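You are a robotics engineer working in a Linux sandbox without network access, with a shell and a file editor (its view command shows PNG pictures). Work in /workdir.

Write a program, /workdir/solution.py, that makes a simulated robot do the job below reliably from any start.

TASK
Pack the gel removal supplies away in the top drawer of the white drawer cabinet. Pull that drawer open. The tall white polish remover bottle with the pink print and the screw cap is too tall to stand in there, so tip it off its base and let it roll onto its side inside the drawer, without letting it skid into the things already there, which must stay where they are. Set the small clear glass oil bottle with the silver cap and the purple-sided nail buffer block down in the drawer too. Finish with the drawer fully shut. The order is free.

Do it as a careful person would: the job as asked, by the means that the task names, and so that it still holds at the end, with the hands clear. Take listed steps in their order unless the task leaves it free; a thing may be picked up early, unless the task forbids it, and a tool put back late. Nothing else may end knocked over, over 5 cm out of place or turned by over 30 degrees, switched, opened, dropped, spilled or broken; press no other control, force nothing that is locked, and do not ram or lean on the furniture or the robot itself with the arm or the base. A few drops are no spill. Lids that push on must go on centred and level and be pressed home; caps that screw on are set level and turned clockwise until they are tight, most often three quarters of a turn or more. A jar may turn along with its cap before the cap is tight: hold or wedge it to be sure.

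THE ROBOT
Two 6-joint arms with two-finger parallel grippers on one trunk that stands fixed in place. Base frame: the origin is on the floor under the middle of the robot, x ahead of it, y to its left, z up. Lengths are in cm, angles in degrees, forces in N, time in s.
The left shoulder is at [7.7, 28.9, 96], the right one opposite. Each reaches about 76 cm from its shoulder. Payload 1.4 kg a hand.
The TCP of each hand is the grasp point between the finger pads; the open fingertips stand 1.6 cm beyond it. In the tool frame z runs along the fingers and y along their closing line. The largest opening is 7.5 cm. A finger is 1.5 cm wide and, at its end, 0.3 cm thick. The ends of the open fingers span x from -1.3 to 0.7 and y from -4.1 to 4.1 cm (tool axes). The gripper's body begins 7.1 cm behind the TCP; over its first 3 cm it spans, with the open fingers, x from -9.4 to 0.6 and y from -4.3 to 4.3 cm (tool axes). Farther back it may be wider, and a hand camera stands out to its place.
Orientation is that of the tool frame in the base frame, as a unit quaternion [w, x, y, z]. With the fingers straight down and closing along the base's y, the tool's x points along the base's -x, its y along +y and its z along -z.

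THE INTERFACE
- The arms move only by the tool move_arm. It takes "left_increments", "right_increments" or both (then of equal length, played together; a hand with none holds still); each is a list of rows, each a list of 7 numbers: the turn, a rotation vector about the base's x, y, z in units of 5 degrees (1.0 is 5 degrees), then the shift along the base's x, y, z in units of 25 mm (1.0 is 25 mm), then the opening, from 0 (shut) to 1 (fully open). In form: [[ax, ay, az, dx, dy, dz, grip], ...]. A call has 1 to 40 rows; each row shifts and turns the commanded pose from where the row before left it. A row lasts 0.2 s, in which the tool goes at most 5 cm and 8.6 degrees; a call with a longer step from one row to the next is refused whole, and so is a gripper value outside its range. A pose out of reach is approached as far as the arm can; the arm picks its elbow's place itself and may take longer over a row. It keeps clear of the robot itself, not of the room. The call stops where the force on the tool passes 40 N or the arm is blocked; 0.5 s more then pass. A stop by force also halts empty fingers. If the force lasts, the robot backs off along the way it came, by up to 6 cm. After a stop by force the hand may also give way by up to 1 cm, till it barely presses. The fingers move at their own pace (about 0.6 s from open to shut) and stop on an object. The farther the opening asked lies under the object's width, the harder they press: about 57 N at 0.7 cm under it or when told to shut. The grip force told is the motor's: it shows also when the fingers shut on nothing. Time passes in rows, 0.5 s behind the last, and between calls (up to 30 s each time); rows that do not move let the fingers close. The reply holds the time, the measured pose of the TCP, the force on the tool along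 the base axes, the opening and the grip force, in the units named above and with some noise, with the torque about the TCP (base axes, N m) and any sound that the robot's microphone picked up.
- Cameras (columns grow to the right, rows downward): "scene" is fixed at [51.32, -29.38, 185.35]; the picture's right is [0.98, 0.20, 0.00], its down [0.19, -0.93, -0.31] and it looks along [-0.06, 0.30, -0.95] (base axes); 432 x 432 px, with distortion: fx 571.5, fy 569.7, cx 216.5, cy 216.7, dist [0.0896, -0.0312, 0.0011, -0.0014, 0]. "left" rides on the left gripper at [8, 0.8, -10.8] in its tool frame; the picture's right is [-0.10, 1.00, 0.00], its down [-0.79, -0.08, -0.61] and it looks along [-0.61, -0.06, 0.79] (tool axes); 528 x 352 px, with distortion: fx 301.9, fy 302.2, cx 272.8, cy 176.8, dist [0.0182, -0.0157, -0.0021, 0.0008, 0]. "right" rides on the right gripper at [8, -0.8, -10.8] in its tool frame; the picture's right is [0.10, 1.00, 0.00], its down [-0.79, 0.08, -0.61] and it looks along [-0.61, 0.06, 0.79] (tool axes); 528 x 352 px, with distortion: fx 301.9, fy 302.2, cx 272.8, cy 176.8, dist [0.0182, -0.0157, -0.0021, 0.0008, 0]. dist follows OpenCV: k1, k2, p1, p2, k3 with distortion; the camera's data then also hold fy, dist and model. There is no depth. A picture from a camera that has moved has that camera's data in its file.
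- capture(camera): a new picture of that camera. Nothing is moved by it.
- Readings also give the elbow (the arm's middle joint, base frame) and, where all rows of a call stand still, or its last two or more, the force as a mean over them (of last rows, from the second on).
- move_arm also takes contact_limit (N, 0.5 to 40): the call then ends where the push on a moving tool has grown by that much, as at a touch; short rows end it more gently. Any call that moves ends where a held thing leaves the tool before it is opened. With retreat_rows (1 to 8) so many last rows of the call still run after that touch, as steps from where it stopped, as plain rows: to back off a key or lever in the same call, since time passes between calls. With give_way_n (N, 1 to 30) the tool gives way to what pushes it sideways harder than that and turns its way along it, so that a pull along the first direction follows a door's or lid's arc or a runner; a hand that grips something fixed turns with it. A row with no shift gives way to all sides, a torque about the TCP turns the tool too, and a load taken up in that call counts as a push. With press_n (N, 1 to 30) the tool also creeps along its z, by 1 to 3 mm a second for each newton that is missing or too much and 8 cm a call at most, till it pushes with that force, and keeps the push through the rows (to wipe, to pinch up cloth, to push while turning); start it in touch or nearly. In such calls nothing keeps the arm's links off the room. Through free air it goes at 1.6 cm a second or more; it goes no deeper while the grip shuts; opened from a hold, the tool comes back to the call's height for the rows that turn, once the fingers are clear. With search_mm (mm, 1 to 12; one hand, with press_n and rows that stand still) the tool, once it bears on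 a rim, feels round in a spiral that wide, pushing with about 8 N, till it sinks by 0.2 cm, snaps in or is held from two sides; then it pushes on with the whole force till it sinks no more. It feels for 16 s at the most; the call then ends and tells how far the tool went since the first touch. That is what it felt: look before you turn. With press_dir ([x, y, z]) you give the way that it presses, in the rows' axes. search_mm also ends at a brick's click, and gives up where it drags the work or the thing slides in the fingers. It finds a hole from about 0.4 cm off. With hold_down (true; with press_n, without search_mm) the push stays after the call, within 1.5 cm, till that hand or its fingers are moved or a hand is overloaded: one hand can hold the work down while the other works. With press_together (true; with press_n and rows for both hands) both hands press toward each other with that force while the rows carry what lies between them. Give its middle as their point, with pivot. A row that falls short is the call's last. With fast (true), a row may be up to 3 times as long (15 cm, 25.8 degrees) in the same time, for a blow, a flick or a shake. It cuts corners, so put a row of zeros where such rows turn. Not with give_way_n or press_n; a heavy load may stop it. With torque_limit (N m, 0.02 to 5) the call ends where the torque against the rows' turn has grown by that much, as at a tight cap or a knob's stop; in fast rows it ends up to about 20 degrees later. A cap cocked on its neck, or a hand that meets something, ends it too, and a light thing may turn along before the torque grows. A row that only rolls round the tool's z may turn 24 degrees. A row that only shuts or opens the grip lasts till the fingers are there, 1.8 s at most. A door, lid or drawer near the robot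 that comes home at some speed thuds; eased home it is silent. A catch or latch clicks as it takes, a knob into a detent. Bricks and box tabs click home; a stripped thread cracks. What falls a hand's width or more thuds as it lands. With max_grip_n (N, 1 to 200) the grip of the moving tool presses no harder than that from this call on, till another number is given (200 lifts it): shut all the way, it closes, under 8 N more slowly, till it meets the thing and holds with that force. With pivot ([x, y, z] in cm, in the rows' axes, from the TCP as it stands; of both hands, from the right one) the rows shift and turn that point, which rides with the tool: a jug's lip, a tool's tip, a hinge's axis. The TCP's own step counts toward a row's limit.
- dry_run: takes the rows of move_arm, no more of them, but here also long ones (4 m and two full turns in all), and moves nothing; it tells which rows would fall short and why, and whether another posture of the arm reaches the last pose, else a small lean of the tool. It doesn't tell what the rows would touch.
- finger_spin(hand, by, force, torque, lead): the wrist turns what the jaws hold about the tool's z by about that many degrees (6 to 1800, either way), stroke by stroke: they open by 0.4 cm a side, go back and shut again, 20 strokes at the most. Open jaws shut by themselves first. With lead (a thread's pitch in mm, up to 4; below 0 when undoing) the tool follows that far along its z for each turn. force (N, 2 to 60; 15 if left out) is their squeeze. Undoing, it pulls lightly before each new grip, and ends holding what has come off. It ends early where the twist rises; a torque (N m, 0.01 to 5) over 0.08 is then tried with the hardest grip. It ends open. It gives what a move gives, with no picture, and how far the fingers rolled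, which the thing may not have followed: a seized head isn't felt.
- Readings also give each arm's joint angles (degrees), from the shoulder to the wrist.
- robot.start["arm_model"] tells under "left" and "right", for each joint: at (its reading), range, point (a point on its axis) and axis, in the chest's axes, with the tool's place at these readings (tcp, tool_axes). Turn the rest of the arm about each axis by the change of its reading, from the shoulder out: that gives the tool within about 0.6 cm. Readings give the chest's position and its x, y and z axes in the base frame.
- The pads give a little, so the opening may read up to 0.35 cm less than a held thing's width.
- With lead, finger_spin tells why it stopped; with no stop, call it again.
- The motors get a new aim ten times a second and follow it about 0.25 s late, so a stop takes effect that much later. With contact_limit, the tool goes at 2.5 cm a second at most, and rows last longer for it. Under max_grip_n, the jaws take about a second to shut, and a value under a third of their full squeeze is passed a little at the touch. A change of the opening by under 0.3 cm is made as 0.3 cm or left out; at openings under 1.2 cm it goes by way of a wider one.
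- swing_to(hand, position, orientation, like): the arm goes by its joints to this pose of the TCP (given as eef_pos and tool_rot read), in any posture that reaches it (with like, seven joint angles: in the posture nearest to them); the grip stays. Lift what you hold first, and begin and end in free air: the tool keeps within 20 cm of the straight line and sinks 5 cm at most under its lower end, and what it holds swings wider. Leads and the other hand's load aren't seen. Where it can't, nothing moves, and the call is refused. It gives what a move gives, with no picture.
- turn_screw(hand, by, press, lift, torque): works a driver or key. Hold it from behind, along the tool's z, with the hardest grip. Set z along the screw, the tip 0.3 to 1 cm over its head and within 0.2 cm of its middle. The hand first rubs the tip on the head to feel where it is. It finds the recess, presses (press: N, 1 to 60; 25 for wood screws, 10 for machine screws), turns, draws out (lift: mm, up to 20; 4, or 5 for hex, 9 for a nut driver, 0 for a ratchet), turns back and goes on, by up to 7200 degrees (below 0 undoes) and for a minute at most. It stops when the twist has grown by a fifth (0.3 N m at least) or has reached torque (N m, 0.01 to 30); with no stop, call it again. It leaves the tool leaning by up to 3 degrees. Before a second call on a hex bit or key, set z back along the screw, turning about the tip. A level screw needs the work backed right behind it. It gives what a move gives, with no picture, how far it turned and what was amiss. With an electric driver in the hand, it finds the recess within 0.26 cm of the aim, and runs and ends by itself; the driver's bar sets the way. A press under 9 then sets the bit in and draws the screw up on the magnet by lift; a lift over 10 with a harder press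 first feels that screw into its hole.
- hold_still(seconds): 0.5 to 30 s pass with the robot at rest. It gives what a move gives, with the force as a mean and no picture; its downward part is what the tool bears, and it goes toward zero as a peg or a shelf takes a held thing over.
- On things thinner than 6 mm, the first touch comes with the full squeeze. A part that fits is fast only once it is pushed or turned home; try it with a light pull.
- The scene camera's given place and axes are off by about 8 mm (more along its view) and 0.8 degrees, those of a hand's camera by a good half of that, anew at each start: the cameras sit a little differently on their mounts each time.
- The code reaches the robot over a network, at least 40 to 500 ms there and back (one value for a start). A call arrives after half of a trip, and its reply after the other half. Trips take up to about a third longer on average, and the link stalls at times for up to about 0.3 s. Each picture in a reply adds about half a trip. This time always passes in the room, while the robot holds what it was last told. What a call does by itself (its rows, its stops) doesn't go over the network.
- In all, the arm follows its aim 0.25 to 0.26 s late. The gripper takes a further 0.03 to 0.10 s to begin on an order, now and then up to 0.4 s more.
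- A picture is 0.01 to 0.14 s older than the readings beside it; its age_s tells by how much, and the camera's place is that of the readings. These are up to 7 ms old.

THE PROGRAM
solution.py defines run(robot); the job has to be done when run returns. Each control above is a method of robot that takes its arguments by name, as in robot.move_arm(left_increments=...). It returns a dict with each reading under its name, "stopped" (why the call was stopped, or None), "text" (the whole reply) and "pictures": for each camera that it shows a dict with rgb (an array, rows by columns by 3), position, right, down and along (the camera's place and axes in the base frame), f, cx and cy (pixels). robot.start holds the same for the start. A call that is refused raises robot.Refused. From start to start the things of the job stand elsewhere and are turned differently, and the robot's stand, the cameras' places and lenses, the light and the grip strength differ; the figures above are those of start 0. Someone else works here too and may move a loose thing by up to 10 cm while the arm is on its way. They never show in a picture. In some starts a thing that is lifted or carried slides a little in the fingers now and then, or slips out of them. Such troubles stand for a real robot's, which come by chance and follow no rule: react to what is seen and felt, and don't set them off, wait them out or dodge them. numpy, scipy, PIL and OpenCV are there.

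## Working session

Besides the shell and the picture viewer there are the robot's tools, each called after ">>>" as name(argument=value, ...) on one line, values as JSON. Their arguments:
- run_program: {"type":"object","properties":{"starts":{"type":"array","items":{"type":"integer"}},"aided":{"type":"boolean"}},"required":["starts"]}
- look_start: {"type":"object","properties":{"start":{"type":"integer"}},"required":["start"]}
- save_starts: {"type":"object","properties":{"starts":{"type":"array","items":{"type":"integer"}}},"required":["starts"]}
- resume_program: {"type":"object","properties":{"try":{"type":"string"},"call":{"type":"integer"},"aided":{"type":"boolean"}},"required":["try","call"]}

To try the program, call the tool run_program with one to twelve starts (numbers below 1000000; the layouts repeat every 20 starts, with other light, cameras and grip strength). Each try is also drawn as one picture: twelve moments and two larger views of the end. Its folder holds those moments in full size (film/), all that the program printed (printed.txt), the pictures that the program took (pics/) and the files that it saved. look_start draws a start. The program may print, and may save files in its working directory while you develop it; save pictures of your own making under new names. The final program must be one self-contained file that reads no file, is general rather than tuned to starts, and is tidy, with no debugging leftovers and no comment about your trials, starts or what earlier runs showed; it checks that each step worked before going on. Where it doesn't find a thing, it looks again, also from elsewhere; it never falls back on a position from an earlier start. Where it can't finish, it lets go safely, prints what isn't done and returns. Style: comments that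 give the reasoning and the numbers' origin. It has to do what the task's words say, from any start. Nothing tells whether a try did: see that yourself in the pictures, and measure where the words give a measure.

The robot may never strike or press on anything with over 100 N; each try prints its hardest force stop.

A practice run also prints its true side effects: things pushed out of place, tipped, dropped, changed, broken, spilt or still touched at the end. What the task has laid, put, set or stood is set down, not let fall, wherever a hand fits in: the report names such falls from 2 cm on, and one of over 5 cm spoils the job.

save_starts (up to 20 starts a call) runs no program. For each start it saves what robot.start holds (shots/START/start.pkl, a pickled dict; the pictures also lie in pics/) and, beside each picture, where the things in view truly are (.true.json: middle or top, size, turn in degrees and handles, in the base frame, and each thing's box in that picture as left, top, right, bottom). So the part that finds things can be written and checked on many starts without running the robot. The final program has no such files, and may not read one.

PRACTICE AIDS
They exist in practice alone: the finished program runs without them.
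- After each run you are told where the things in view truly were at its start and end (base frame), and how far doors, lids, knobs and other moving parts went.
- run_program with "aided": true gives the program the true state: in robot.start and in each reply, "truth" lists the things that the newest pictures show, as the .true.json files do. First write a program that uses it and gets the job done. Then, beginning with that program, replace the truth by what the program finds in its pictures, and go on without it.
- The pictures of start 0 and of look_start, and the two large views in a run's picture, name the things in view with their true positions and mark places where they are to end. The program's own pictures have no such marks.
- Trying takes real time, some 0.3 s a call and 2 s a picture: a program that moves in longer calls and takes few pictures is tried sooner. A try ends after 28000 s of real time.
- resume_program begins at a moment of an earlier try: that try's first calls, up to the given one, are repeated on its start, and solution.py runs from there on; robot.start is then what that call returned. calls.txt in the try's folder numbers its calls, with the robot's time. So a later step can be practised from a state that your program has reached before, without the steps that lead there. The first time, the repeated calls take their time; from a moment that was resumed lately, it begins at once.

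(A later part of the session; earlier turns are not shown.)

>>> run_program(starts=[182,183,184,185,186,187,188,189,190,191,192,193], aided=true)

```text
start 182: the program ran to its end; ended at 368 s after 148 calls; force stops 0; side effects: none; picture: runs/058_start182/film.png
truly, at the start (base frame, cm): top drawer middle [83.5, -13.0, 58.9], slid to 0.0 (shut 0.0, open 41.5); polish remover bottle middle [50.9, 16.7, 82.6], turned -157.0 degrees; cuticle oil bottle middle [48.0, 24.5, 78.6], turned -90.0 degrees; nail buffer middle [38.7, 21.5, 76.6], turned 168.0 degrees; lid middle [50.9, 16.7, 88.7], turned -157.0 degrees; oil brush cap middle [48.0, 24.5, 80.2], turned -90.0 degrees
truly, at the end (base frame, cm): top drawer middle [83.5, -13.0, 58.9], slid to 0.0 (shut 0.0, open 41.5); cuticle oil bottle middle [86.2, -10.2, 59.1], turned -120.0 degrees; lint-free wipe middle [68.5, 39.8, 76.1], its own corners [[64.7, 42.4, 76.1], [66.2, 36.5, 76.1], [72.2, 37.1, 76.1], [70.8, 43.0, 76.1]], 100% lying open; lint-free wipe middle [66.9, 31.1, 76.1], its own corners [[64.3, 34.9, 76.1], [63.6, 28.9, 76.2], [69.5, 27.4, 76.1], [70.1, 33.4, 76.2]], 100% lying open; swatch stick middle [70.5, 55.3, 76.5], turned 86.0 degrees
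truly, parts that move: top drawer slides from 0 (shut) to 415 (open) mm: 0 at the start, 0 to 371.5 on the way, 0 at the end; second drawer slides from 0 (shut) to 415 (open) mm: 0 at the start, 0 to 0 on the way, 0 at the end; third drawer slides from 0 (shut) to 415 (open) mm: 0 at the start, 0 to 0 on the way, 0 at the end; fourth drawer slides from 0 (shut) to 415 (open) mm: 0 at the start, 0 to 0 on the way, 0 at the end; sanding bit turns from 0 (shut) to 360 (open) degrees: 0 at the start, 0 to 0 on the way, 0 at the end
nail buffer: it doesn't lie as thought
All three things are in the drawer, and it is shut.

start 183: the program ran to its end; ended at 437 s after 172 calls; force stops 0; side effects: none; picture: runs/058_start183/film.png
truly, at the start (base frame, cm): top drawer middle [78.5, -8.0, 58.9], slid to 0.0 (shut 0.0, open 41.5); polish remover bottle middle [49.9, 44.3, 82.6], turned -180.0 degrees; cuticle oil bottle middle [43.0, 44.6, 78.6], turned -90.0 degrees; nail buffer middle [43.4, 23.7, 76.6], turned 134.0 degrees; lid middle [49.9, 44.3, 88.7], turned -180.0 degrees; oil brush cap middle [43.0, 44.6, 80.2], turned -90.0 degrees; lint-free wipe middle [61.9, 36.1, 76.1], its own corners [[59.3, 39.9, 76.1], [58.6, 33.9, 76.2], [64.5, 32.4, 76.1], [65.1, 38.4, 76.2]], 100% lying open; desk towel middle [64.9, 24.1, 76.3], its own corners [[59.6, 29.6, 76.1], [59.4, 29.1, 76.3], [59.6, 29.0, 76.5], [60.0, 29.4, 76.6]], 28% lying open
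truly, at the end (base frame, cm): top drawer middle [78.5, -8.0, 58.9], slid to 0.0 (shut 0.0, open 41.5); polish remover bottle middle [88.0, -1.3, 58.9], turned -91.0 degrees; nail buffer middle [87.5, -13.8, 57.2], turned -107.0 degrees; lint-free wipe middle [61.9, 36.1, 76.1], its own corners [[59.3, 39.9, 76.1], [58.6, 33.9, 76.2], [64.5, 32.4, 76.1], [65.1, 38.4, 76.2]], 100% lying open; lint-free wipe middle [63.5, 44.8, 76.1], its own corners [[59.7, 47.4, 76.1], [61.2, 41.5, 76.1], [67.2, 42.1, 76.1], [65.8, 48.0, 76.1]], 100% lying open; desk towel middle [64.9, 24.1, 76.3], its own corners [[59.6, 29.6, 76.1], [59.4, 29.1, 76.3], [59.6, 29.0, 76.5], [60.0, 29.4, 76.6]], 28% lying open; swatch tray middle [68.0, 60.5, 76.4], turned -90.0 degrees
truly, parts that move: top drawer slides from 0 (shut) to 415 (open) mm: 0 at the start, 0 to 314.3 on the way, 0 at the end; second drawer slides from 0 (shut) to 415 (open) mm: 0 at the start, 0 to 0 on the way, 0 at the end; third drawer slides from 0 (shut) to 415 (open) mm: 0 at the start, 0 to 0 on the way, 0 at the end; fourth drawer slides from 0 (shut) to 415 (open) mm: 0 at the start, 0 to 0 on the way, 0 at the end; sanding bit turns from 0 (shut) to 360 (open) degrees: 0 at the start, 0 to 0 on the way, 0 at the end
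All three things are in the drawer, and it is shut.

start 184: the program ran to its end; ended at 479 s after 201 calls; force stops 0; side effects: none; picture: runs/058_start184/film.png
truly, at the start (base frame, cm): top drawer middle [83.5, -13.0, 58.9], slid to 0.0 (shut 0.0, open 41.5); polish remover bottle middle [56.2, 29.3, 82.6], turned -92.0 degrees; cuticle oil bottle middle [48.0, 32.2, 78.6], turned -90.0 degrees; nail buffer middle [39.7, 21.6, 76.6], turned -158.0 degrees; oil brush cap middle [48.0, 32.2, 80.2], turned -90.0 degrees; lid middle [56.2, 29.3, 88.7], turned -92.0 degrees
truly, at the end (base frame, cm): top drawer middle [83.5, -13.0, 58.9], slid to 0.0 (shut 0.0, open 41.5); cuticle oil bottle middle [98.4, -16.8, 59.1], turned 91.0 degrees; lint-free wipe middle [68.5, 39.8, 76.1], its own corners [[64.7, 42.4, 76.1], [66.2, 36.5, 76.1], [72.2, 37.1, 76.1], [70.8, 43.0, 76.1]], 100% lying open; lint-free wipe middle [66.9, 31.1, 76.1], its own corners [[64.3, 34.9, 76.1], [63.6, 28.9, 76.2], [69.5, 27.4, 76.1], [70.1, 33.4, 76.2]], 100% lying open; swatch stick middle [70.5, 55.3, 76.5], turned 86.0 degrees
truly, parts that move: top drawer slides from 0 (shut) to 415 (open) mm: 0 at the start, 0 to 369.2 on the way, 0 at the end; second drawer slides from 0 (shut) to 415 (open) mm: 0 at the start, 0 to 0 on the way, 0 at the end; third drawer slides from 0 (shut) to 415 (open) mm: 0 at the start, 0 to 0 on the way, 0 at the end; fourth drawer slides from 0 (shut) to 415 (open) mm: 0 at the start, 0 to 0 on the way, 0 at the end; sanding bit turns from 0 (shut) to 360 (open) degrees: 0 at the start, 0 to 0 on the way, 0 at the end
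All three things are in the drawer, and it is shut.

start 185: the program ran to its end; ended at 429 s after 153 calls; force stops 0; side effects: none; picture: runs/058_start185/film.png
truly, at the start (base frame, cm): top drawer middle [83.5, -8.0, 58.9], slid to 0.0 (shut 0.0, open 41.5); polish remover bottle middle [46.4, 21.1, 82.6], turned -38.0 degrees; cuticle oil bottle middle [54.3, 33.0, 78.6], turned -90.0 degrees; nail buffer middle [46.5, 31.5, 76.6], turned -93.0 degrees; lid middle [46.4, 21.1, 88.7], turned -38.0 degrees; oil brush cap middle [54.3, 33.0, 80.2], turned -90.0 degrees
truly, at the end (base frame, cm): top drawer middle [83.4, -8.0, 58.9], slid to 0.02 (shut 0.0, open 41.5); polish remover bottle middle [94.5, -2.6, 58.9], turned 87.0 degrees; cuticle oil bottle middle [88.8, -9.7, 59.1], turned 150.0 degrees; nail buffer middle [83.4, 1.4, 57.2], turned 164.0 degrees; lint-free wipe middle [66.9, 36.1, 76.1], its own corners [[64.3, 39.9, 76.1], [63.6, 33.9, 76.2], [69.5, 32.4, 76.1], [70.1, 38.4, 76.2]], 100% lying open; lint-free wipe middle [68.5, 44.8, 76.1], its own corners [[64.7, 47.4, 76.1], [66.2, 41.5, 76.1], [72.2, 42.1, 76.1], [70.8, 48.0, 76.1]], 100% lying open
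truly, parts that move: top drawer slides from 0 (shut) to 415 (open) mm: 0 at the start, 0 to 369.1 on the way, 0.2 at the end; second drawer slides from 0 (shut) to 415 (open) mm: 0 at the start, 0 to 0 on the way, 0 at the end; third drawer slides from 0 (shut) to 415 (open) mm: 0 at the start, 0 to 0 on the way, 0 at the end; fourth drawer slides from 0 (shut) to 415 (open) mm: 0 at the start, 0 to 0 on the way, 0 at the end; sanding bit turns from 0 (shut) to 360 (open) degrees: 0 at the start, 0 to 0 on the way, 0 at the end
oil bottle: the left arm was stopped: stopped in row 9 (left hand): the held thing left the tool; the commanded pose is 
All three things are in the drawer, and it is shut.

start 186: the program ran to its end; ended at 438 s after 171 calls; force stops 0; side effects: none; picture: runs/058_start186/film.png
truly, at the start (base frame, cm): top drawer middle [83.5, -13.0, 58.9], slid to 0.0 (shut 0.0, open 41.5); polish remover bottle middle [56.2, 15.3, 82.6], turned -146.0 degrees; cuticle oil bottle middle [48.0, 24.3, 78.6], turned -90.0 degrees; nail buffer middle [46.6, 18.9, 76.6], turned -95.0 degrees; oil brush cap middle [48.0, 24.3, 80.2], turned -90.0 degrees; lid middle [56.2, 15.3, 88.7], turned -146.0 degrees
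truly, at the end (base frame, cm): top drawer middle [83.5, -13.0, 58.9], slid to 0.0 (shut 0.0, open 41.5); cuticle oil bottle middle [86.5, -10.4, 59.1], turned -119.0 degrees; lint-free wipe middle [68.5, 39.8, 76.1], its own corners [[64.7, 42.4, 76.1], [66.2, 36.5, 76.1], [72.2, 37.1, 76.1], [70.8, 43.0, 76.1]], 100% lying open; lint-free wipe middle [66.9, 31.1, 76.1], its own corners [[64.3, 34.9, 76.1], [63.6, 28.9, 76.2], [69.5, 27.4, 76.1], [70.1, 33.4, 76.2]], 100% lying open; swatch stick middle [70.5, 55.3, 76.5], turned 86.0 degrees
truly, parts that move: top drawer slides from 0 (shut) to 415 (open) mm: 0 at the start, 0 to 364.8 on the way, 0 at the end; second drawer slides from 0 (shut) to 415 (open) mm: 0 at the start, 0 to 0 on the way, 0 at the end; third drawer slides from 0 (shut) to 415 (open) mm: 0 at the start, 0 to 0 on the way, 0 at the end; sanding bit turns from 0 (shut) to 360 (open) degrees: 0 at the start, 0 to 0 on the way, 0 at the end; fourth drawer slides from 0 (shut) to 415 (open) mm: 0 at the start, 0 to 0 on the way, 0 at the end
All three things are in the drawer, and it is shut.

start 187: the program ran to its end; ended at 401 s after 168 calls; force stops 0; side effects: none; picture: runs/058_start187/film.png
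truly, at the start (base frame, cm): top drawer middle [83.5, -8.0, 58.9], slid to 0.0 (shut 0.0, open 41.5); polish remover bottle middle [54.1, 24.6, 82.6], turned 136.0 degrees; cuticle oil bottle middle [55.3, 33.0, 78.6], turned -90.0 degrees; nail buffer middle [41.9, 32.8, 76.6], turned 45.0 degrees; lid middle [54.1, 24.6, 88.7], turned 136.0 degrees; oil brush cap middle [55.3, 33.0, 80.2], turned -90.0 degrees
truly, at the end (base frame, cm): top drawer middle [83.5, -8.0, 58.9], slid to 0.0 (shut 0.0, open 41.5); nail buffer middle [89.6, -13.7, 57.2], turned -91.0 degrees; lint-free wipe middle [66.9, 36.1, 76.1], its own corners [[64.2, 39.9, 76.1], [63.6, 33.9, 76.2], [69.5, 32.4, 76.1], [70.1, 38.4, 76.2]], 100% lying open; lint-free wipe middle [68.5, 44.8, 76.1], its own corners [[64.7, 47.4, 76.1], [66.1, 41.5, 76.1], [72.2, 42.2, 76.1], [70.8, 48.0, 76.1]], 100% lying open
truly, parts that move: top drawer slides from 0 (shut) to 415 (open) mm: 0 at the start, 0 to 358.6 on the way, 0 at the end; second drawer slides from 0 (shut) to 415 (open) mm: 0 at the start, 0 to 0 on the way, 0 at the end; third drawer slides from 0 (shut) to 415 (open) mm: 0 at the start, 0 to 0 on the way, 0 at the end; fourth drawer slides from 0 (shut) to 415 (open) mm: 0 at the start, 0 to 0 on the way, 0 at the end; sanding bit turns from 0 (shut) to 360 (open) degrees: 0 at the start, 0 to 0 on the way, 0 at the end
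All three things are in the drawer, and it is shut.

start 188: the program ran to its end; ended at 443 s after 180 calls; force stops 0; side effects: none; picture: runs/058_start188/film.png
truly, at the start (base frame, cm): top drawer middle [83.5, -13.0, 58.9], slid to 0.0 (shut 0.0, open 41.5); polish remover bottle middle [54.1, 17.7, 82.6], turned 171.0 degrees; cuticle oil bottle middle [48.0, 33.4, 78.6], turned -90.0 degrees; nail buffer middle [39.9, 32.6, 76.6], turned 151.0 degrees; lid middle [54.1, 17.7, 88.7], turned 171.0 degrees; oil brush cap middle [48.0, 33.4, 80.2], turned -90.0 degrees
truly, at the end (base frame, cm): top drawer middle [83.4, -13.0, 58.9], slid to 0.03 (shut 0.0, open 41.5); nail buffer middle [95.6, -13.9, 57.2], turned 180.0 degrees; lint-free wipe middle [68.5, 39.8, 76.1], its own corners [[64.7, 42.4, 76.1], [66.1, 36.5, 76.1], [72.2, 37.2, 76.1], [70.8, 43.0, 76.1]], 100% lying open; lint-free wipe middle [66.9, 31.1, 76.1], its own corners [[64.2, 34.9, 76.1], [63.6, 28.9, 76.2], [69.5, 27.4, 76.1], [70.1, 33.4, 76.2]], 100% lying open
truly, parts that move: top drawer slides from 0 (shut) to 415 (open) mm: 0 at the start, 0 to 348.1 on the way, 0.3 at the end; second drawer slides from 0 (shut) to 415 (open) mm: 0 at the start, 0 to 0 on the way, 0 at the end; third drawer slides from 0 (shut) to 415 (open) mm: 0 at the start, 0 to 0 on the way, 0 at the end; fourth drawer slides from 0 (shut) to 415 (open) mm: 0 at the start, 0 to 0 on the way, 0 at the end; sanding bit turns from 0 (shut) to 360 (open) degrees: 0 at the start, 0 to 0 on the way, 0 at the end
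All three things are in the drawer, and it is shut.

start 189: the program ran to its end; ended at 408 s after 174 calls; force stops 0; side effects: none; picture: runs/058_start189/film.png
truly, at the start (base frame, cm): top drawer middle [83.5, -8.0, 58.9], slid to 0.0 (shut 0.0, open 41.5); polish remover bottle middle [38.9, 45.2, 82.6], turned -96.0 degrees; cuticle oil bottle middle [48.0, 47.5, 78.6], turned -90.0 degrees; nail buffer middle [44.0, 29.0, 76.6], turned 145.0 degrees; lid middle [38.9, 45.2, 88.7], turned -96.0 degrees; oil brush cap middle [48.0, 47.5, 80.2], turned -90.0 degrees; lint-free wipe middle [66.9, 36.1, 76.1], its own corners [[64.3, 39.9, 76.1], [63.6, 33.9, 76.2], [69.5, 32.4, 76.1], [70.1, 38.4, 76.2]], 100% lying open
truly, at the end (base frame, cm): top drawer middle [83.4, -8.0, 58.9], slid to 0.03 (shut 0.0, open 41.5); nail buffer middle [89.9, -13.1, 57.2], turned -88.0 degrees; lint-free wipe middle [66.9, 36.1, 76.1], its own corners [[64.3, 39.9, 76.1], [63.6, 33.9, 76.2], [69.5, 32.4, 76.1], [70.1, 38.4, 76.2]], 100% lying open; lint-free wipe middle [68.5, 44.8, 76.1], its own corners [[64.7, 47.4, 76.1], [66.2, 41.5, 76.1], [72.2, 42.1, 76.1], [70.8, 48.0, 76.1]], 100% lying open
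truly, parts that move: top drawer slides from 0 (shut) to 415 (open) mm: 0 at the start, 0 to 350.6 on the way, 0.3 at the end; second drawer slides from 0 (shut) to 415 (open) mm: 0 at the start, 0 to 0 on the way, 0 at the end; third drawer slides from 0 (shut) to 415 (open) mm: 0 at the start, 0 to 0 on the way, 0 at the end; fourth drawer slides from 0 (shut) to 415 (open) mm: 0 at the start, 0 to 0 on the way, 0 at the end; sanding bit turns from 0 (shut) to 360 (open) degrees: 0 at the start, 0 to 0 on the way, 0 at the end
All three things are in the drawer, and it is shut.

start 190: the program ran to its end; ended at 511 s after 197 calls; force stops 0; side effects: none; picture: runs/058_start190/film.png
truly, at the start (base frame, cm): top drawer middle [83.5, -18.0, 58.9], slid to 0.0 (shut 0.0, open 41.5); polish remover bottle middle [47.0, 9.9, 82.6], turned -20.0 degrees; cuticle oil bottle middle [48.0, 36.0, 78.6], turned -90.0 degrees; nail buffer middle [42.3, 18.7, 76.6], turned -162.0 degrees; lid middle [47.0, 9.9, 88.7], turned -20.0 degrees; oil brush cap middle [48.0, 36.0, 80.2], turned -90.0 degrees; lint-free wipe middle [66.9, 26.1, 76.1], its own corners [[64.2, 29.9, 76.1], [63.6, 23.9, 76.2], [69.5, 22.4, 76.1], [70.1, 28.4, 76.2]], 100% lying open
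truly, at the end (base frame, cm): top drawer middle [83.5, -18.0, 58.9], slid to 0.0 (shut 0.0, open 41.5); cuticle oil bottle middle [95.6, -21.3, 59.1], turned 77.0 degrees; lint-free wipe middle [68.5, 34.8, 76.1], its own corners [[64.7, 37.4, 76.1], [66.2, 31.5, 76.1], [72.2, 32.1, 76.1], [70.8, 38.0, 76.1]], 100% lying open; lint-free wipe middle [66.9, 26.1, 76.1], its own corners [[64.2, 29.9, 76.1], [63.6, 23.9, 76.2], [69.5, 22.4, 76.1], [70.1, 28.4, 76.2]], 100% lying open
truly, parts that move: top drawer slides from 0 (shut) to 415 (open) mm: 0 at the start, 0 to 363.7 on the way, 0 at the end; second drawer slides from 0 (shut) to 415 (open) mm: 0 at the start, 0 to 0 on the way, 0 at the end; third drawer slides from 0 (shut) to 415 (open) mm: 0 at the start, 0 to 0 on the way, 0 at the end; fourth drawer slides from 0 (shut) to 415 (open) mm: 0 at the start, 0 to 0 on the way, 0 at the end; sanding bit turns from 0 (shut) to 360 (open) degrees: 0 at the start, 0 to 0 on the way, 0 at the end
All three things are in the drawer, and it is shut.

start 191: the program ran to its end; ended at 562 s after 222 calls; force stops 0; side effects: none; picture: runs/058_start191/film.png
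truly, at the start (base frame, cm): top drawer middle [88.5, -28.0, 58.9], slid to 0.0 (shut 0.0, open 41.5); polish remover bottle middle [56.7, 19.3, 82.6], turned -99.0 degrees; cuticle oil bottle middle [53.0, 31.3, 78.6], turned -90.0 degrees; nail buffer middle [45.0, 17.7, 76.6], turned 174.0 degrees; lid middle [56.7, 19.3, 88.7], turned -99.0 degrees; oil brush cap middle [53.0, 31.3, 80.2], turned -90.0 degrees
truly, at the end (base frame, cm): top drawer middle [88.3, -28.0, 58.9], slid to 0.12 (shut 0.0, open 41.5); cuticle oil bottle middle [101.6, -33.7, 59.1], turned 165.0 degrees
truly, parts that move: top drawer slides from 0 (shut) to 415 (open) mm: 0 at the start, 0 to 367.2 on the way, 1.2 at the end; second drawer slides from 0 (shut) to 415 (open) mm: 0 at the start, 0 to 0 on the way, 0 at the end; third drawer slides from 0 (shut) to 415 (open) mm: 0 at the start, 0 to 0 on the way, 0 at the end; fourth drawer slides from 0 (shut) to 415 (open) mm: 0 at the start, 0 to 0 on the way, 0 at the end; sanding bit turns from 0 (shut) to 360 (open) degrees: 0 at the start, 0 to 0 on the way, 0 at the end
All three things are in the drawer, and it is shut.

start 192: the program ran to its end; ended at 555 s after 212 calls; force stops 0; side effects: none; picture: runs/058_start192/film.png
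truly, at the start (base frame, cm): top drawer middle [83.5, -18.0, 58.9], slid to 0.0 (shut 0.0, open 41.5); polish remover bottle middle [45.4, 22.2, 82.6], turned -27.0 degrees; cuticle oil bottle middle [53.0, 23.0, 78.6], turned -90.0 degrees; nail buffer middle [50.1, 13.1, 76.6], turned -107.0 degrees; lid middle [45.4, 22.2, 88.7], turned -27.0 degrees; oil brush cap middle [53.0, 23.0, 80.2], turned -90.0 degrees
truly, at the end (base frame, cm): top drawer middle [83.5, -18.0, 58.9], slid to 0.0 (shut 0.0, open 41.5); cuticle oil bottle middle [97.1, -19.1, 59.1], turned 90.0 degrees; lint-free wipe middle [68.5, 34.8, 76.1], its own corners [[64.7, 37.4, 76.1], [66.2, 31.5, 76.1], [72.2, 32.1, 76.1], [70.8, 38.0, 76.1]], 100% lying open; lint-free wipe middle [66.9, 26.1, 76.1], its own corners [[64.2, 29.9, 76.1], [63.6, 23.9, 76.2], [69.5, 22.4, 76.1], [70.1, 28.4, 76.2]], 100% lying open
truly, parts that move: top drawer slides from 0 (shut) to 415 (open) mm: 0 at the start, 0 to 358.8 on the way, 0 at the end; second drawer slides from 0 (shut) to 415 (open) mm: 0 at the start, 0 to 0 on the way, 0 at the end; sanding bit turns from 0 (shut) to 360 (open) degrees: 0 at the start, 0 to 0 on the way, 0 at the end; third drawer slides from 0 (shut) to 415 (open) mm: 0 at the start, 0 to 0 on the way, 0 at the end; fourth drawer slides from 0 (shut) to 415 (open) mm: 0 at the start, 0 to 0 on the way, 0 at the end
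All three things are in the drawer, and it is shut.

start 193: the program ran to its end; ended at 473 s after 173 calls; force stops 0; side effects: none; picture: runs/058_start193/film.png
truly, at the start (base frame, cm): top drawer middle [83.5, -8.0, 58.9], slid to 0.0 (shut 0.0, open 41.5); polish remover bottle middle [51.1, 23.0, 82.6], turned 132.0 degrees; cuticle oil bottle middle [51.1, 33.0, 78.6], turned -90.0 degrees; nail buffer middle [38.7, 27.4, 76.6], turned -63.0 degrees; lid middle [51.1, 23.0, 88.7], turned 132.0 degrees; oil brush cap middle [51.1, 33.0, 80.2], turned -90.0 degrees
truly, at the end (base frame, cm): top drawer middle [83.5, -8.0, 58.9], slid to 0.0 (shut 0.0, open 41.5); cuticle oil bottle middle [86.5, -6.1, 59.1], turned -118.0 degrees; nail buffer middle [92.0, -14.2, 57.2], turned 90.0 degrees; lint-free wipe middle [66.9, 36.1, 76.1], its own corners [[64.2, 39.9, 76.1], [63.6, 33.9, 76.2], [69.5, 32.4, 76.1], [70.1, 38.4, 76.2]], 100% lying open
truly, parts that move: top drawer slides from 0 (shut) to 415 (open) mm: 0 at the start, 0 to 358.7 on the way, 0 at the end; second drawer slides from 0 (shut) to 415 (open) mm: 0 at the start, 0 to 0 on the way, 0 at the end; third drawer slides from 0 (shut) to 415 (open) mm: 0 at the start, 0 to 0 on the way, 0 at the end; fourth drawer slides from 0 (shut) to 415 (open) mm: 0 at the start, 0 to 0 on the way, 0 at the end; sanding bit turns from 0 (shut) to 360 (open) degrees: 0 at the start, 0 to 0 on the way, 0 at the end
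All three things are in the drawer, and it is shut.
```

```bash
cd /workdir; python dev/chk.py 058; for r in 058_start191 051_start171 056_start174 058_start189 058_start190; do echo == $r; grep -A9 "== shutting" runs/$r/log.txt | grep "crept\|SEND\|fingers" | cut -c1-260; done
```

```text
58_start182 moved [0. 0. 0.] pol [29.8 11.5] t90 cut [22.2  2.8] t0 nai [31.1 -5. ] t0 ang 3
58_start183 moved [0. 0. 0.] pol [29.   6.7] t90 cut [23.8  0. ] t0 nai [28.5 -5.8] t0 ang -1
58_start184 moved [0. 0. 0.] pol [31.2  5.3] t90 cut [34.4 -3.8] t0 nai [27.3 -4.8] t0 ang 6
58_start185 moved [0. 0. 0.] pol [30.5  5.4] t90 cut [24.8 -1.7] t0 nai [19.4  9.4] t0 ang -2
58_start186 moved [0. 0. 0.] pol [30.5  8.6] t90 cut [22.5  2.6] t0 nai [26.5 -4.5] t0 ang -9
58_start187 moved [0. 0. 0.] pol [30.6 11.5] t90 cut [23.2  2.7] t0 nai [25.6 -5.7] t0 ang 4
58_start188 moved [0. 0. 0.] pol [30.9 11.5] t90 cut [21.6  3.4] t0 nai [31.6 -0.9] t0 ang 1
58_start189 moved [0. 0. 0.] pol [30.3  3.5] t90 cut [20.1  7.7] t0 nai [25.9 -5.1] t0 ang -3
58_start190 moved [0. 0. 0.] pol [30.4 10.3] t90 cut [31.6 -3.3] t0 nai [23.9 -0.4] t0 ang 10
58_start191 moved [0. 0. 0.] pol [29.3  4.6] t90 cut [32.7 -5.7] t0 nai [25.3 -5.8] t0 ang -18
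58_start192 moved [0. 0. 0.] pol [30.2  7.8] t90 cut [33.1 -1.1] t0 nai [25.5 -5.3] t0 ang 6
58_start193 moved [0. 0. 0.] pol [30.3  8.7] t90 cut [22.5  1.9] t0 nai [28.  -6.2] t0 ang -14
== 058_start191
529 fingers right (0, 30.0) -> 1.09 at [-36.89  -0.16  60.38] slack [-0.02  0.1  -0.04]
544   SEND right None ['heard: click'] at [ 0.4  -0.03 60.36]
544 crept True ['-4.8/11/5.17', '-4.0/17/4.33', '-3.3/10/3.7', '-2.5/13/2.88', '-1.9/15/2.24', '-1.2/18/1.53', '-0.3/9/0.71', '0.4/17/-0.0!']
544 crept True ['0.4/5/-0.0']
548 fingers right (3.6,) -> 3.58 at [-0.67 -0.09 59.77] slack [-0.02  0.1  -0.04]
== 051_start171
532 fingers right (0, 30.0) -> 1.18 at [-36.7   -0.01  60.43] slack [-0.2  -0.06  0.  ]
546   SEND right None ['heard: click'] at [ 0.24 -0.15 60.39]
546 crept True ['-4.9/10/5.12', '-4.1/10/4.35', '-3.3/15/3.54', '-2.7/13/2.92', '-1.9/15/2.14', '-1.2/8/1.44', '0.2/11/0.0!']
547 crept True ['0.1/6/-0.0']
550 fingers right (3.6,) -> 3.63 at [-0.88 -0.13 59.91] slack [-0.2  -0.06  0.  ]
== 056_start174
329 fingers right (0, 30.0) -> 1.14 at [-35.4   -0.65  61.59] slack [0.11 0.13 0.01]
341   SEND right None ['heard: click'] at [-0.6  -0.07 59.61]
341 crept True ['-4.2/12/4.18', '-3.6/11/3.53', '-2.9/11/2.81', '-2.0/12/2.01', '-0.7/7/0.65', '-0.6/6/-0.0!']
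342 crept True ['-1.3/4/-0.0']
345 fingers right (3.6,) -> 3.64 at [-1.25 -0.69 59.99] slack [0.11 0.13 0.01]
== 058_start189
378 fingers right (0, 30.0) -> 1.13 at [-35.27  -0.42  60.82] slack [ 0.05 -0.2  -0.03]
390   SEND right None ['heard: click'] at [ 0.21  0.37 59.55]
390 crept True ['-4.4/9/4.67', '-3.8/12/4.06', '-3.0/10/3.26', '-2.2/11/2.45', '-0.5/3/0.56', '0.2/0/0.0!']
390 crept True ['-0.8/15/-0.0']
393 fingers right (3.6,) -> 3.59 at [-0.68 -0.59 58.75] slack [ 0.05 -0.2  -0.03]
== 058_start190
479 fingers right (0, 30.0) -> 1.14 at [-36.67   0.06  60.82] slack [ 0.05 -0.14  0.04]
491   SEND right None ['heard: click'] at [ 0.24  0.33 60.93]
491 crept True ['-4.0/11/4.19', '-3.2/10/3.46', '-2.4/11/2.64', '-1.7/11/1.95', '-0.7/6/0.96', '0.2/10/-0.0!']
492 crept True ['0.3/17/-0.0']
496 fingers right (3.6,) -> 3.62 at [ 0.26  0.51 60.96] slack [ 0.05 -0.14  0.04]
```

```bash
cd /workdir && ls && cat b.sh && grep -n "def " src/70_job.py && wc -l src/*
```

```text
b.sh
caps.py
dev
log.txt
mont.py
pics
runs
shots
solution.py
src
src_bak_039
src_bak_045
src_bak_047
src_bak_048
src_bak_051
start0
tab.py
view
cd /workdir; cat src/[1-7]*.py "$@" > solution.py; python -m pyflakes solution.py 2>/dev/null; python -c "import solution"
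18:def patch(us, vs, zs):
23:def moved_with(p, R, old, new):
35:    def __init__(self, robot):
48:    def choose(self, plan, *details):
59:    def look_at(self, points, along, hand=None):
71:    def look_at_cabinet(self, hand=None, **options):
80:    def calibrate(self, hand):
88:    def find_furniture(self):
90:        def views():
107:    def spot(self, view, wanted=None):
130:    def look_in_drawer(self, along, wanted=None, pulls=None):
152:    def check(self, name):
158:    def survey(self):
181:    def grip_handle(self, p, R):
190:    def leave_handle(self):
199:    def open_drawer(self):
247:    def press_home(self):
253:    def guide_in(self):
263:    def push_in(self):
276:    def shut_drawer(self):
295:    def home_in(self, name, planned, p, R):
305:    def close_on(self, name, width):
324:    def close_in(self, carry, name):
346:    def pick(self, carry, name):
368:    def still_held(self):
383:    def put(self, places):
397:    def let_go(self):
409:    def carry(self, name, carry):
417:    def tip(self):
439:    def inside(self, name):
442:    def packed(self, name):
446:    def to_be_tipped(self, name):
453:    def plan_for(self, name):
463:    def cost_after(self, first, others):
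473:    def doubt(self, name):
481:    def next_step(self):
499:    def attempt(self, about, step):
510:    def get_free(self):
525:    def lower_here(self):
539:    def work(self):
556:    def leave(self):
563:    def undone(self):
570:def run(robot):
    86 src/10_geometry.py
    55 src/15_camera.py
   104 src/20_arm.py
   188 src/30_room.py
   324 src/40_body.py
   200 src/50_sight.py
   108 src/52_furniture.py
   121 src/55_find.py
   343 src/60_plans.py
   575 src/70_job.py
  2104 total
```

```bash
cd /workdir && cat src/40_body.py
```

```text
# --------------------------------------------------------------------------
# Moving.
# --------------------------------------------------------------------------

FULL_GAP = 7.5
ROW_SHIFT, ROW_TURN = 2.5, 5.0      # the units of move_arm's rows
MAX_ROWS = 40
SLIDE = 5.0                         # from where a bottle is gripped to the end of its cap
# Friction leaves each joint this far behind its command; measured by swinging the joints to and fro.
DEAD_BAND = np.array([0.2, 0.65, 0.35, 0.3, 0.3, 0.3])
# Joints at which an arm is raised out of the other's way and clear of the furniture.
PARK = {"left": np.array([25.0, -5.0, 110.0, 50.0, 0.0, 0.0]),
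        "right": np.array([-25.0, -5.0, 110.0, 50.0, 0.0, 0.0])}


class Trouble(Exception):
    """A step didn't come out as it should."""


def paced(p, R, speed):
    """A path's poses at the ends of rows of 0.2 s; a turn of 2 degrees counts like a shift of 1 cm."""
    turns = to_rotvec(R[1:] @ np.swapaxes(R[:-1], 1, 2))
    length = np.maximum(np.linalg.norm(np.diff(p, axis=0), axis=1), np.linalg.norm(turns, axis=1) / 2) + 1e-6
    gone = np.r_[0, np.cumsum(length)]
    count = int(np.ceil(gone[-1] / (0.2 * speed))) + 2
    pace = np.minimum(np.minimum(np.arange(1, count + 1), np.arange(count, 0, -1)), 3.0)
    marks = np.r_[0, np.cumsum(pace)] / pace.sum() * gone[-1]
    leg = np.clip(np.searchsorted(gone, marks) - 1, 0, len(length) - 1)
    part = ((marks - gone[leg]) / length[leg])[:, None]
    return p[leg] + part * (p[leg + 1] - p[leg]), from_rotvec(part * turns[leg]) @ R[leg]


class Hand:
    """One arm: where it is, what it would hit, and moves along planned paths.

    The joints are soft, so the tool rests a little off its command (aim).  Each
    joint is led by its dead band, and what is left over in free air (slack) is
    learnt and aimed off.  The softness also makes touching safe: the tool presses
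    with about 4 N for each cm that its aim lies beyond what it touches.
    """

    def __init__(self, robot, name, readings):
        self.robot = robot
        self.name = name
        self.readings = readings        # the latest reply, shared between the hands
        self.arm = Arm(robot.start, name)
        self.aim = self.read_pose()
        self.slack = np.zeros(6)        # aim less reading in free air: shift and rotation vector
        self.skew = np.zeros(3)         # true less read orientation, about the wrist's axes
        self.opening = FULL_GAP
        self.load = None                # what is held: name, its centre and axes in the tool's frame
        self.width = 0.0                # the fingers' gap on it
        self.unloaded = self.slack      # the slack to go back to on letting go
        self.shunned = []               # joint positions at which something went wrong
        self.heard = ""
        self.other = None
        self.room = UnknownRoom()
        self.rng = np.random.default_rng(0)
        # The camera in the tool's frame, with the open fingers in its picture.
        p, R = self.aim
        self.camera = View(robot.start["pictures"][name]).moved(R.T, p, -p)
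        mount, score = find_mount(self.camera, self.read("finger_gap"))
        self.mount = mount * (score > 0.15)     # a poorer fit is worse than the camera's given place
        self.camera.eye += self.mount
        for body in finger_bodies(FULL_GAP):
            self.camera.hide(body, 12)

    # ---- state

    def read(self, key):
        return self.readings[f"{self.name}_{key}"]

    def read_pose(self):
        w, x, y, z = self.read("tool_rot")
        return np.array(self.read("eef_pos"), float), Rotation.from_quat([x, y, z, w]).as_matrix()

    def joints(self):
        return self.arm.inverse(*self.pose())[0]

    def wrist_axes(self, p, R):
        """The tool's axes without the last joint's roll; the wrist's play turns about these."""
        return R @ turn(2, -self.arm.inverse(p, R)[0][..., 5])

    def skewed(self, p, R, sign):
        """The true pose that goes with a read one (sign 1), or the read pose for a true one (sign -1)."""
        wrist = self.wrist_axes(p, R)
        return p, wrist @ from_rotvec(sign * self.skew) @ np.swapaxes(wrist, -1, -2) @ R

    def pose(self):
        """Where the tool truly is, as far as known."""
        return self.skewed(*self.read_pose(), 1)

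    def held(self):
        """The thing in the fingers, where it is now."""
        name, centre, axes = self.load
        p, R = self.pose()
        return Thing(name, p + R @ centre, R @ axes)

    def look(self):
        """A picture from the hand's camera, placed as truly as is known, with the own fingers marked."""
        p, R = self.read_pose()
        view = View(self.robot.capture(camera=self.name)["pictures"][self.name])
        view.eye += R @ self.mount
        for body in finger_bodies(self.read("finger_gap")):
            view.hide(p + body @ R.T, 3)
        return view.moved(self.pose()[1] @ R.T, p)

    # ---- planning

    def clearance(self, q, gap, without=(), graze=False, now=False):
        """Least distance of the arm from everything else, for a stack of joint positions.

        With graze the fingers may come down close to the desk or the drawer's floor.  Plans
        count on an empty hand and the other arm parked; with now, both are taken as they are.
        """
        centres, radii, tips = self.arm.balls(q, gap)
        if now and self.load:
            p, R, _ = self.arm.forward(q)
            local, more = Thing(*self.load).balls()
            centres = np.concatenate([centres, p[..., None, :] + local @ np.swapaxes(R, -1, -2)], -2)
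            radii = np.r_[radii, more]
        leeway = np.where(np.arange(len(radii)) < tips, 3.0, 0.5) if graze else 0.0
        near = np.min([b.distance(centres) for b in self.room.supports()], 0) + leeway
        for box in self.room.obstacles(without):
            near = np.minimum(near, box.distance(centres))
        theirs, their_radii, _ = self.other.arm.balls(self.other.joints() if now else PARK[self.other.name], FULL_GAP)
        for c, r in zip(theirs[their_radii > 1.5][::2], their_radii[their_radii > 1.5][::2]):
            near = np.minimum(near, np.linalg.norm(centres - c, axis=-1) - r - 4.0)
        return (near - radii).min(-1)

    def margin(self, p, R):
        """How many degrees the joints have to spare when the tool is truly at these poses."""
        return np.minimum(self.arm.inverse(p, R)[1], self.arm.inverse(*self.skewed(p, R, -1))[1])

    def quality(self, p, R, gap, **kind):
        """How well poses can be taken, in cm of clearance; 3 degrees short of a joint's limit count as 1 cm."""
        if not len(p):
            return np.zeros(0)
        q, value = self.arm.inverse(p, R)[0], self.margin(p, R) / 3.0
        for bad in self.shunned:
            value[np.abs(q - bad).max(-1) < 8.0] = 0.0
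        reached = value > 0
        if reached.any():
            value[reached] = np.minimum(value[reached], self.clearance(q[reached], gap, **kind))
        return value

    def shun(self, p, R):
        """Keep later plans away from this pose."""
        self.shunned.append(self.arm.inverse(p, R)[0])

    def route_costs(self, q, least):
        """Length of paths through the joints' space, counted many times over where room is short."""
        free = self.clearance(q, self.opening, now=True)
        steps = np.abs(np.diff(q, axis=1)) @ [1, 1, 0.8, 0.4, 0.3, 0.2]
        cost = steps * (1 + np.maximum(4.0 - free[:, 1:], 0) ** 2)
        if self.load:
            # What is carried should have little way to fall: it goes low, and over desk or drawer where it can.
            p, R, _ = self.arm.forward(q)
            middle = p + R @ self.load[1]
            cost += np.linalg.norm(np.diff(middle, axis=1), axis=-1) * (2 + self.room.drop(middle[:, 1:]) / 5)
        return np.where(free.min(1) > least, cost.sum(1), np.inf)

    def route(self, goal):
        """A path through the joints' space, by two points on the way, that keeps well clear of everything."""
        start, rng = self.joints(), self.rng
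        least = min(1.5, self.clearance(np.array([start, goal]), self.opening, now=True).min() - 0.3)

        def paths(vias, count):
            stops = np.broadcast_arrays(start, vias[..., 0, :], vias[..., 1, :], goal)
            return np.concatenate([np.linspace(a, b, count, axis=-2) for a, b in zip(stops, stops[1:])], -2)

        def best_near(vias, count, spread, lift=0.0):
            scatter = rng.normal(size=(count, 2, 6)) * [0.7, 1, 1, 1, 0.5, 0.5]
            scatter[..., 1] -= rng.uniform(0, lift, (count, 1))     # a shoulder that leans back lifts the hand
            scatter[0] = 0
            vias = np.clip(vias + spread * scatter, JOINT_LOW + 3, JOINT_HIGH - 3)
            costs = self.route_costs(paths(vias, 9), least)
            return vias[costs.argmin()], costs.min()

        for count, spread in (150, 12.0), (600, 35.0):
            straight = start + np.sort(rng.uniform(0, 1, (count, 2, 1)), 1) * (goal - start)
            best, cost = best_near(straight, count, spread, 2.0)
            if np.isfinite(cost):
                break
        else:
            raise Trouble(f"the {self.name} arm finds no free way")
        for spread in (10.0, 6.0, 4.0, 2.0) if self.load else ():
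            best, cost = best_near(best, 100, spread * rng.uniform(0, 1, (100, 2, 1)))
        return paths(best, 20)

    # ---- moving

    def send(self, rows, **options):
        """Play rows of (turn, shift); returns why they were stopped, or None."""
        grip = float(np.clip(self.opening / FULL_GAP, 0, 1))
        # A row may go 5 cm and 8.6 degrees at most.
        parts = (np.linalg.norm(rows.reshape(-1, 2, 3), axis=2) // (8.5, 4.9)).max(1).astype(int) + 1
        rows = np.repeat(rows / parts[:, None], parts, 0)
        for first in range(0, len(rows), MAX_ROWS):
            part = rows[first:first + MAX_ROWS]
            scaled = [[*map(float, r[:3] / ROW_TURN), *map(float, r[3:] / ROW_SHIFT), grip] for r in part]
            try:
                reply = self.robot.move_arm(**{f"{self.name}_increments": scaled}, **options)
            except self.robot.Refused as refusal:
                return str(refusal)
            self.readings.update(reply)
            self.heard += str(reply.get("heard", ""))
            short = "out of reach" in reply["text"]
            if reply["stopped"] or short:
                # Either way the robot drops the rest of the command and holds where it is.
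                self.aim = self.read_pose()
                return reply["stopped"] or "out of reach"
            p, R = self.aim
            for r in part:
                p, R = p + r[3:], from_rotvec(r[:3]) @ R
            self.aim = p, R
        return None

    def follow(self, p, R, speed, strain=0.0):
        """Take the tool through true poses at a speed in cm/s, easing in and out.

        strain is a shift of the aim that is there from the first row on, to keep up a push.
        """
        p, R = self.skewed(np.reshape(p, (-1, 3)), np.reshape(R, (-1, 3, 3)), -1)
        p, R = (np.concatenate([[now], ahead]) for now, ahead in zip(self.read_pose(), (p, R)))
        q = self.arm.inverse(*paced(p, R, speed))[0]
        lead = np.zeros_like(q)
        for i, step in enumerate(np.diff(q, axis=0)):
            lead[i + 1] = np.clip(lead[i] + 4.0 * step, -DEAD_BAND, DEAD_BAND)
        p, R, _ = self.arm.forward(q + lead)
        p, R = p + self.slack[:3] + strain, from_rotvec(self.slack[3:]) @ R

        # The old aim may lie some way off; it is blended into the path in steps of about 0.7 cm.
        shift, twist = self.aim[0] - p[0], to_rotvec(self.aim[1] @ R[0].T)
        count = int(max(np.linalg.norm(shift), np.linalg.norm(twist) / 2) / 0.7) + 1
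        index = np.maximum(np.arange(1 - count, len(p)), 0)
        left = np.clip(1 - np.arange(len(index)) / count, 0, 1)[:, None]
        p, R = p[index] + left * shift, from_rotvec(left * twist) @ R[index]
        return self.send(np.c_[to_rotvec(R[1:] @ np.swapaxes(R[:-1], 1, 2)), np.diff(p, axis=0)])

    def glide(self, p, R, speed):
        """Follow poses through free air, and learn the slack from where the tool comes to rest."""
        stopped = self.follow(p, R, speed)
        p, R = np.reshape(p, (-1, 3))[-1], np.reshape(R, (-1, 3, 3))[-1]
        if stopped:
            self.shun(p, R)
            raise Trouble(f"the {self.name} arm was stopped: {stopped}")
        there, axes = self.pose()
        miss = np.r_[p - there, to_rotvec(R @ axes.T)]
        limit = np.repeat([2.0, 4.0], 3)
        self.slack = np.clip(self.slack + 0.7 * miss, -limit, limit)
        return np.linalg.norm(miss[:3])

    def move(self, p, R=None, speed=8.0, within=np.inf):
        """Straight through free air, and again till the tool is within so many cm."""
        R = self.pose()[1] if R is None else R
        for attempt in range(3):
            if self.glide(p, R, speed) < within:
                break

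    def travel(self, p, R):
        """To a pose by a free way.  Only one arm works at a time."""
        self.other.park()
        self.travel_joints(self.arm.inverse(p, R)[0])

    def travel_joints(self, goal):
        p, R, _ = self.arm.forward(self.route(goal))
        self.glide(p[1:], R[1:], 13.0 if self.load else 18.0)

    def park(self):
        if np.abs(PARK[self.name] - self.joints()).max() > 10:
            self.travel_joints(PARK[self.name])

    def fingers(self, opening, force=None):
        """Open or shut the fingers, and wait for them."""
        self.opening = opening
        self.send(np.zeros((3, 6)), **({"max_grip_n": force} if force else {}))
        return self.read("finger_gap")

    def relax(self):
        """Take the strain off: aim at where the tool is, so that it doesn't jump when it comes free."""
        self.follow(*self.pose(), 8.0)

    def touch_down(self, p, R):
        """Lower the tool to a pose and on, till it stays behind its aim: it then bears on something with 2 to 4 N.

        A thing that has slid in the fingers touches early, and pressing on would lever it askew.
        So with a load the feeling begins well over the pose, and up there it takes a plainer lag.
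        """
        top = min(self.pose()[0][2] - p[2], SLIDE if self.load else 0.0)
        for height in np.arange(top - 0.3, -4.5, -0.5):
            stopped = self.follow(p + height * UP, R, 2.5)
            if self.pose()[0][2] - (p[2] + height) > (0.45 if height < 0.5 else 0.7):
                return
            if stopped:
                break
        self.shun(p, R)
        raise Trouble(f"the {self.name} hand feels no ground under it")

    def creep(self, way, done):
        """Work against a catch in short steps till done() says so.  Returns whether it came to that.

        A catch gives way slowly, so the steps shrink to nothing short of the robot's limit of 40 N.
        """
        waits = 0
        for _ in range(60):
            step = np.interp(np.linalg.norm(self.read("contact_force")), (10, 18, 28, 39), (0.8, 0.5, 0.2, 0.0))
            waits += step < 0.05
            if waits > 5 or self.send(np.r_[0, 0, 0, step * way][None]):
                break
            if done():
                return True
        return False

    def withdraw(self, distance=9.0):
        """Straight up or back along the fingers, whichever is freer."""
        p, R = self.pose()
        ways = unit([UP, UP - R[:, 2], -R[:, 2]])
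        stops = p + np.array([0.3, 0.6, 1.0])[:, None, None] * distance * ways
        free = self.clearance(self.arm.inverse(stops, R)[0], self.opening, graze=True, now=True)
        free = np.minimum(np.minimum(free, self.margin(stops, R) / 3), 2.0)
        self.follow(stops[-1, free.sum(0).argmax()], R, 7.0)
```

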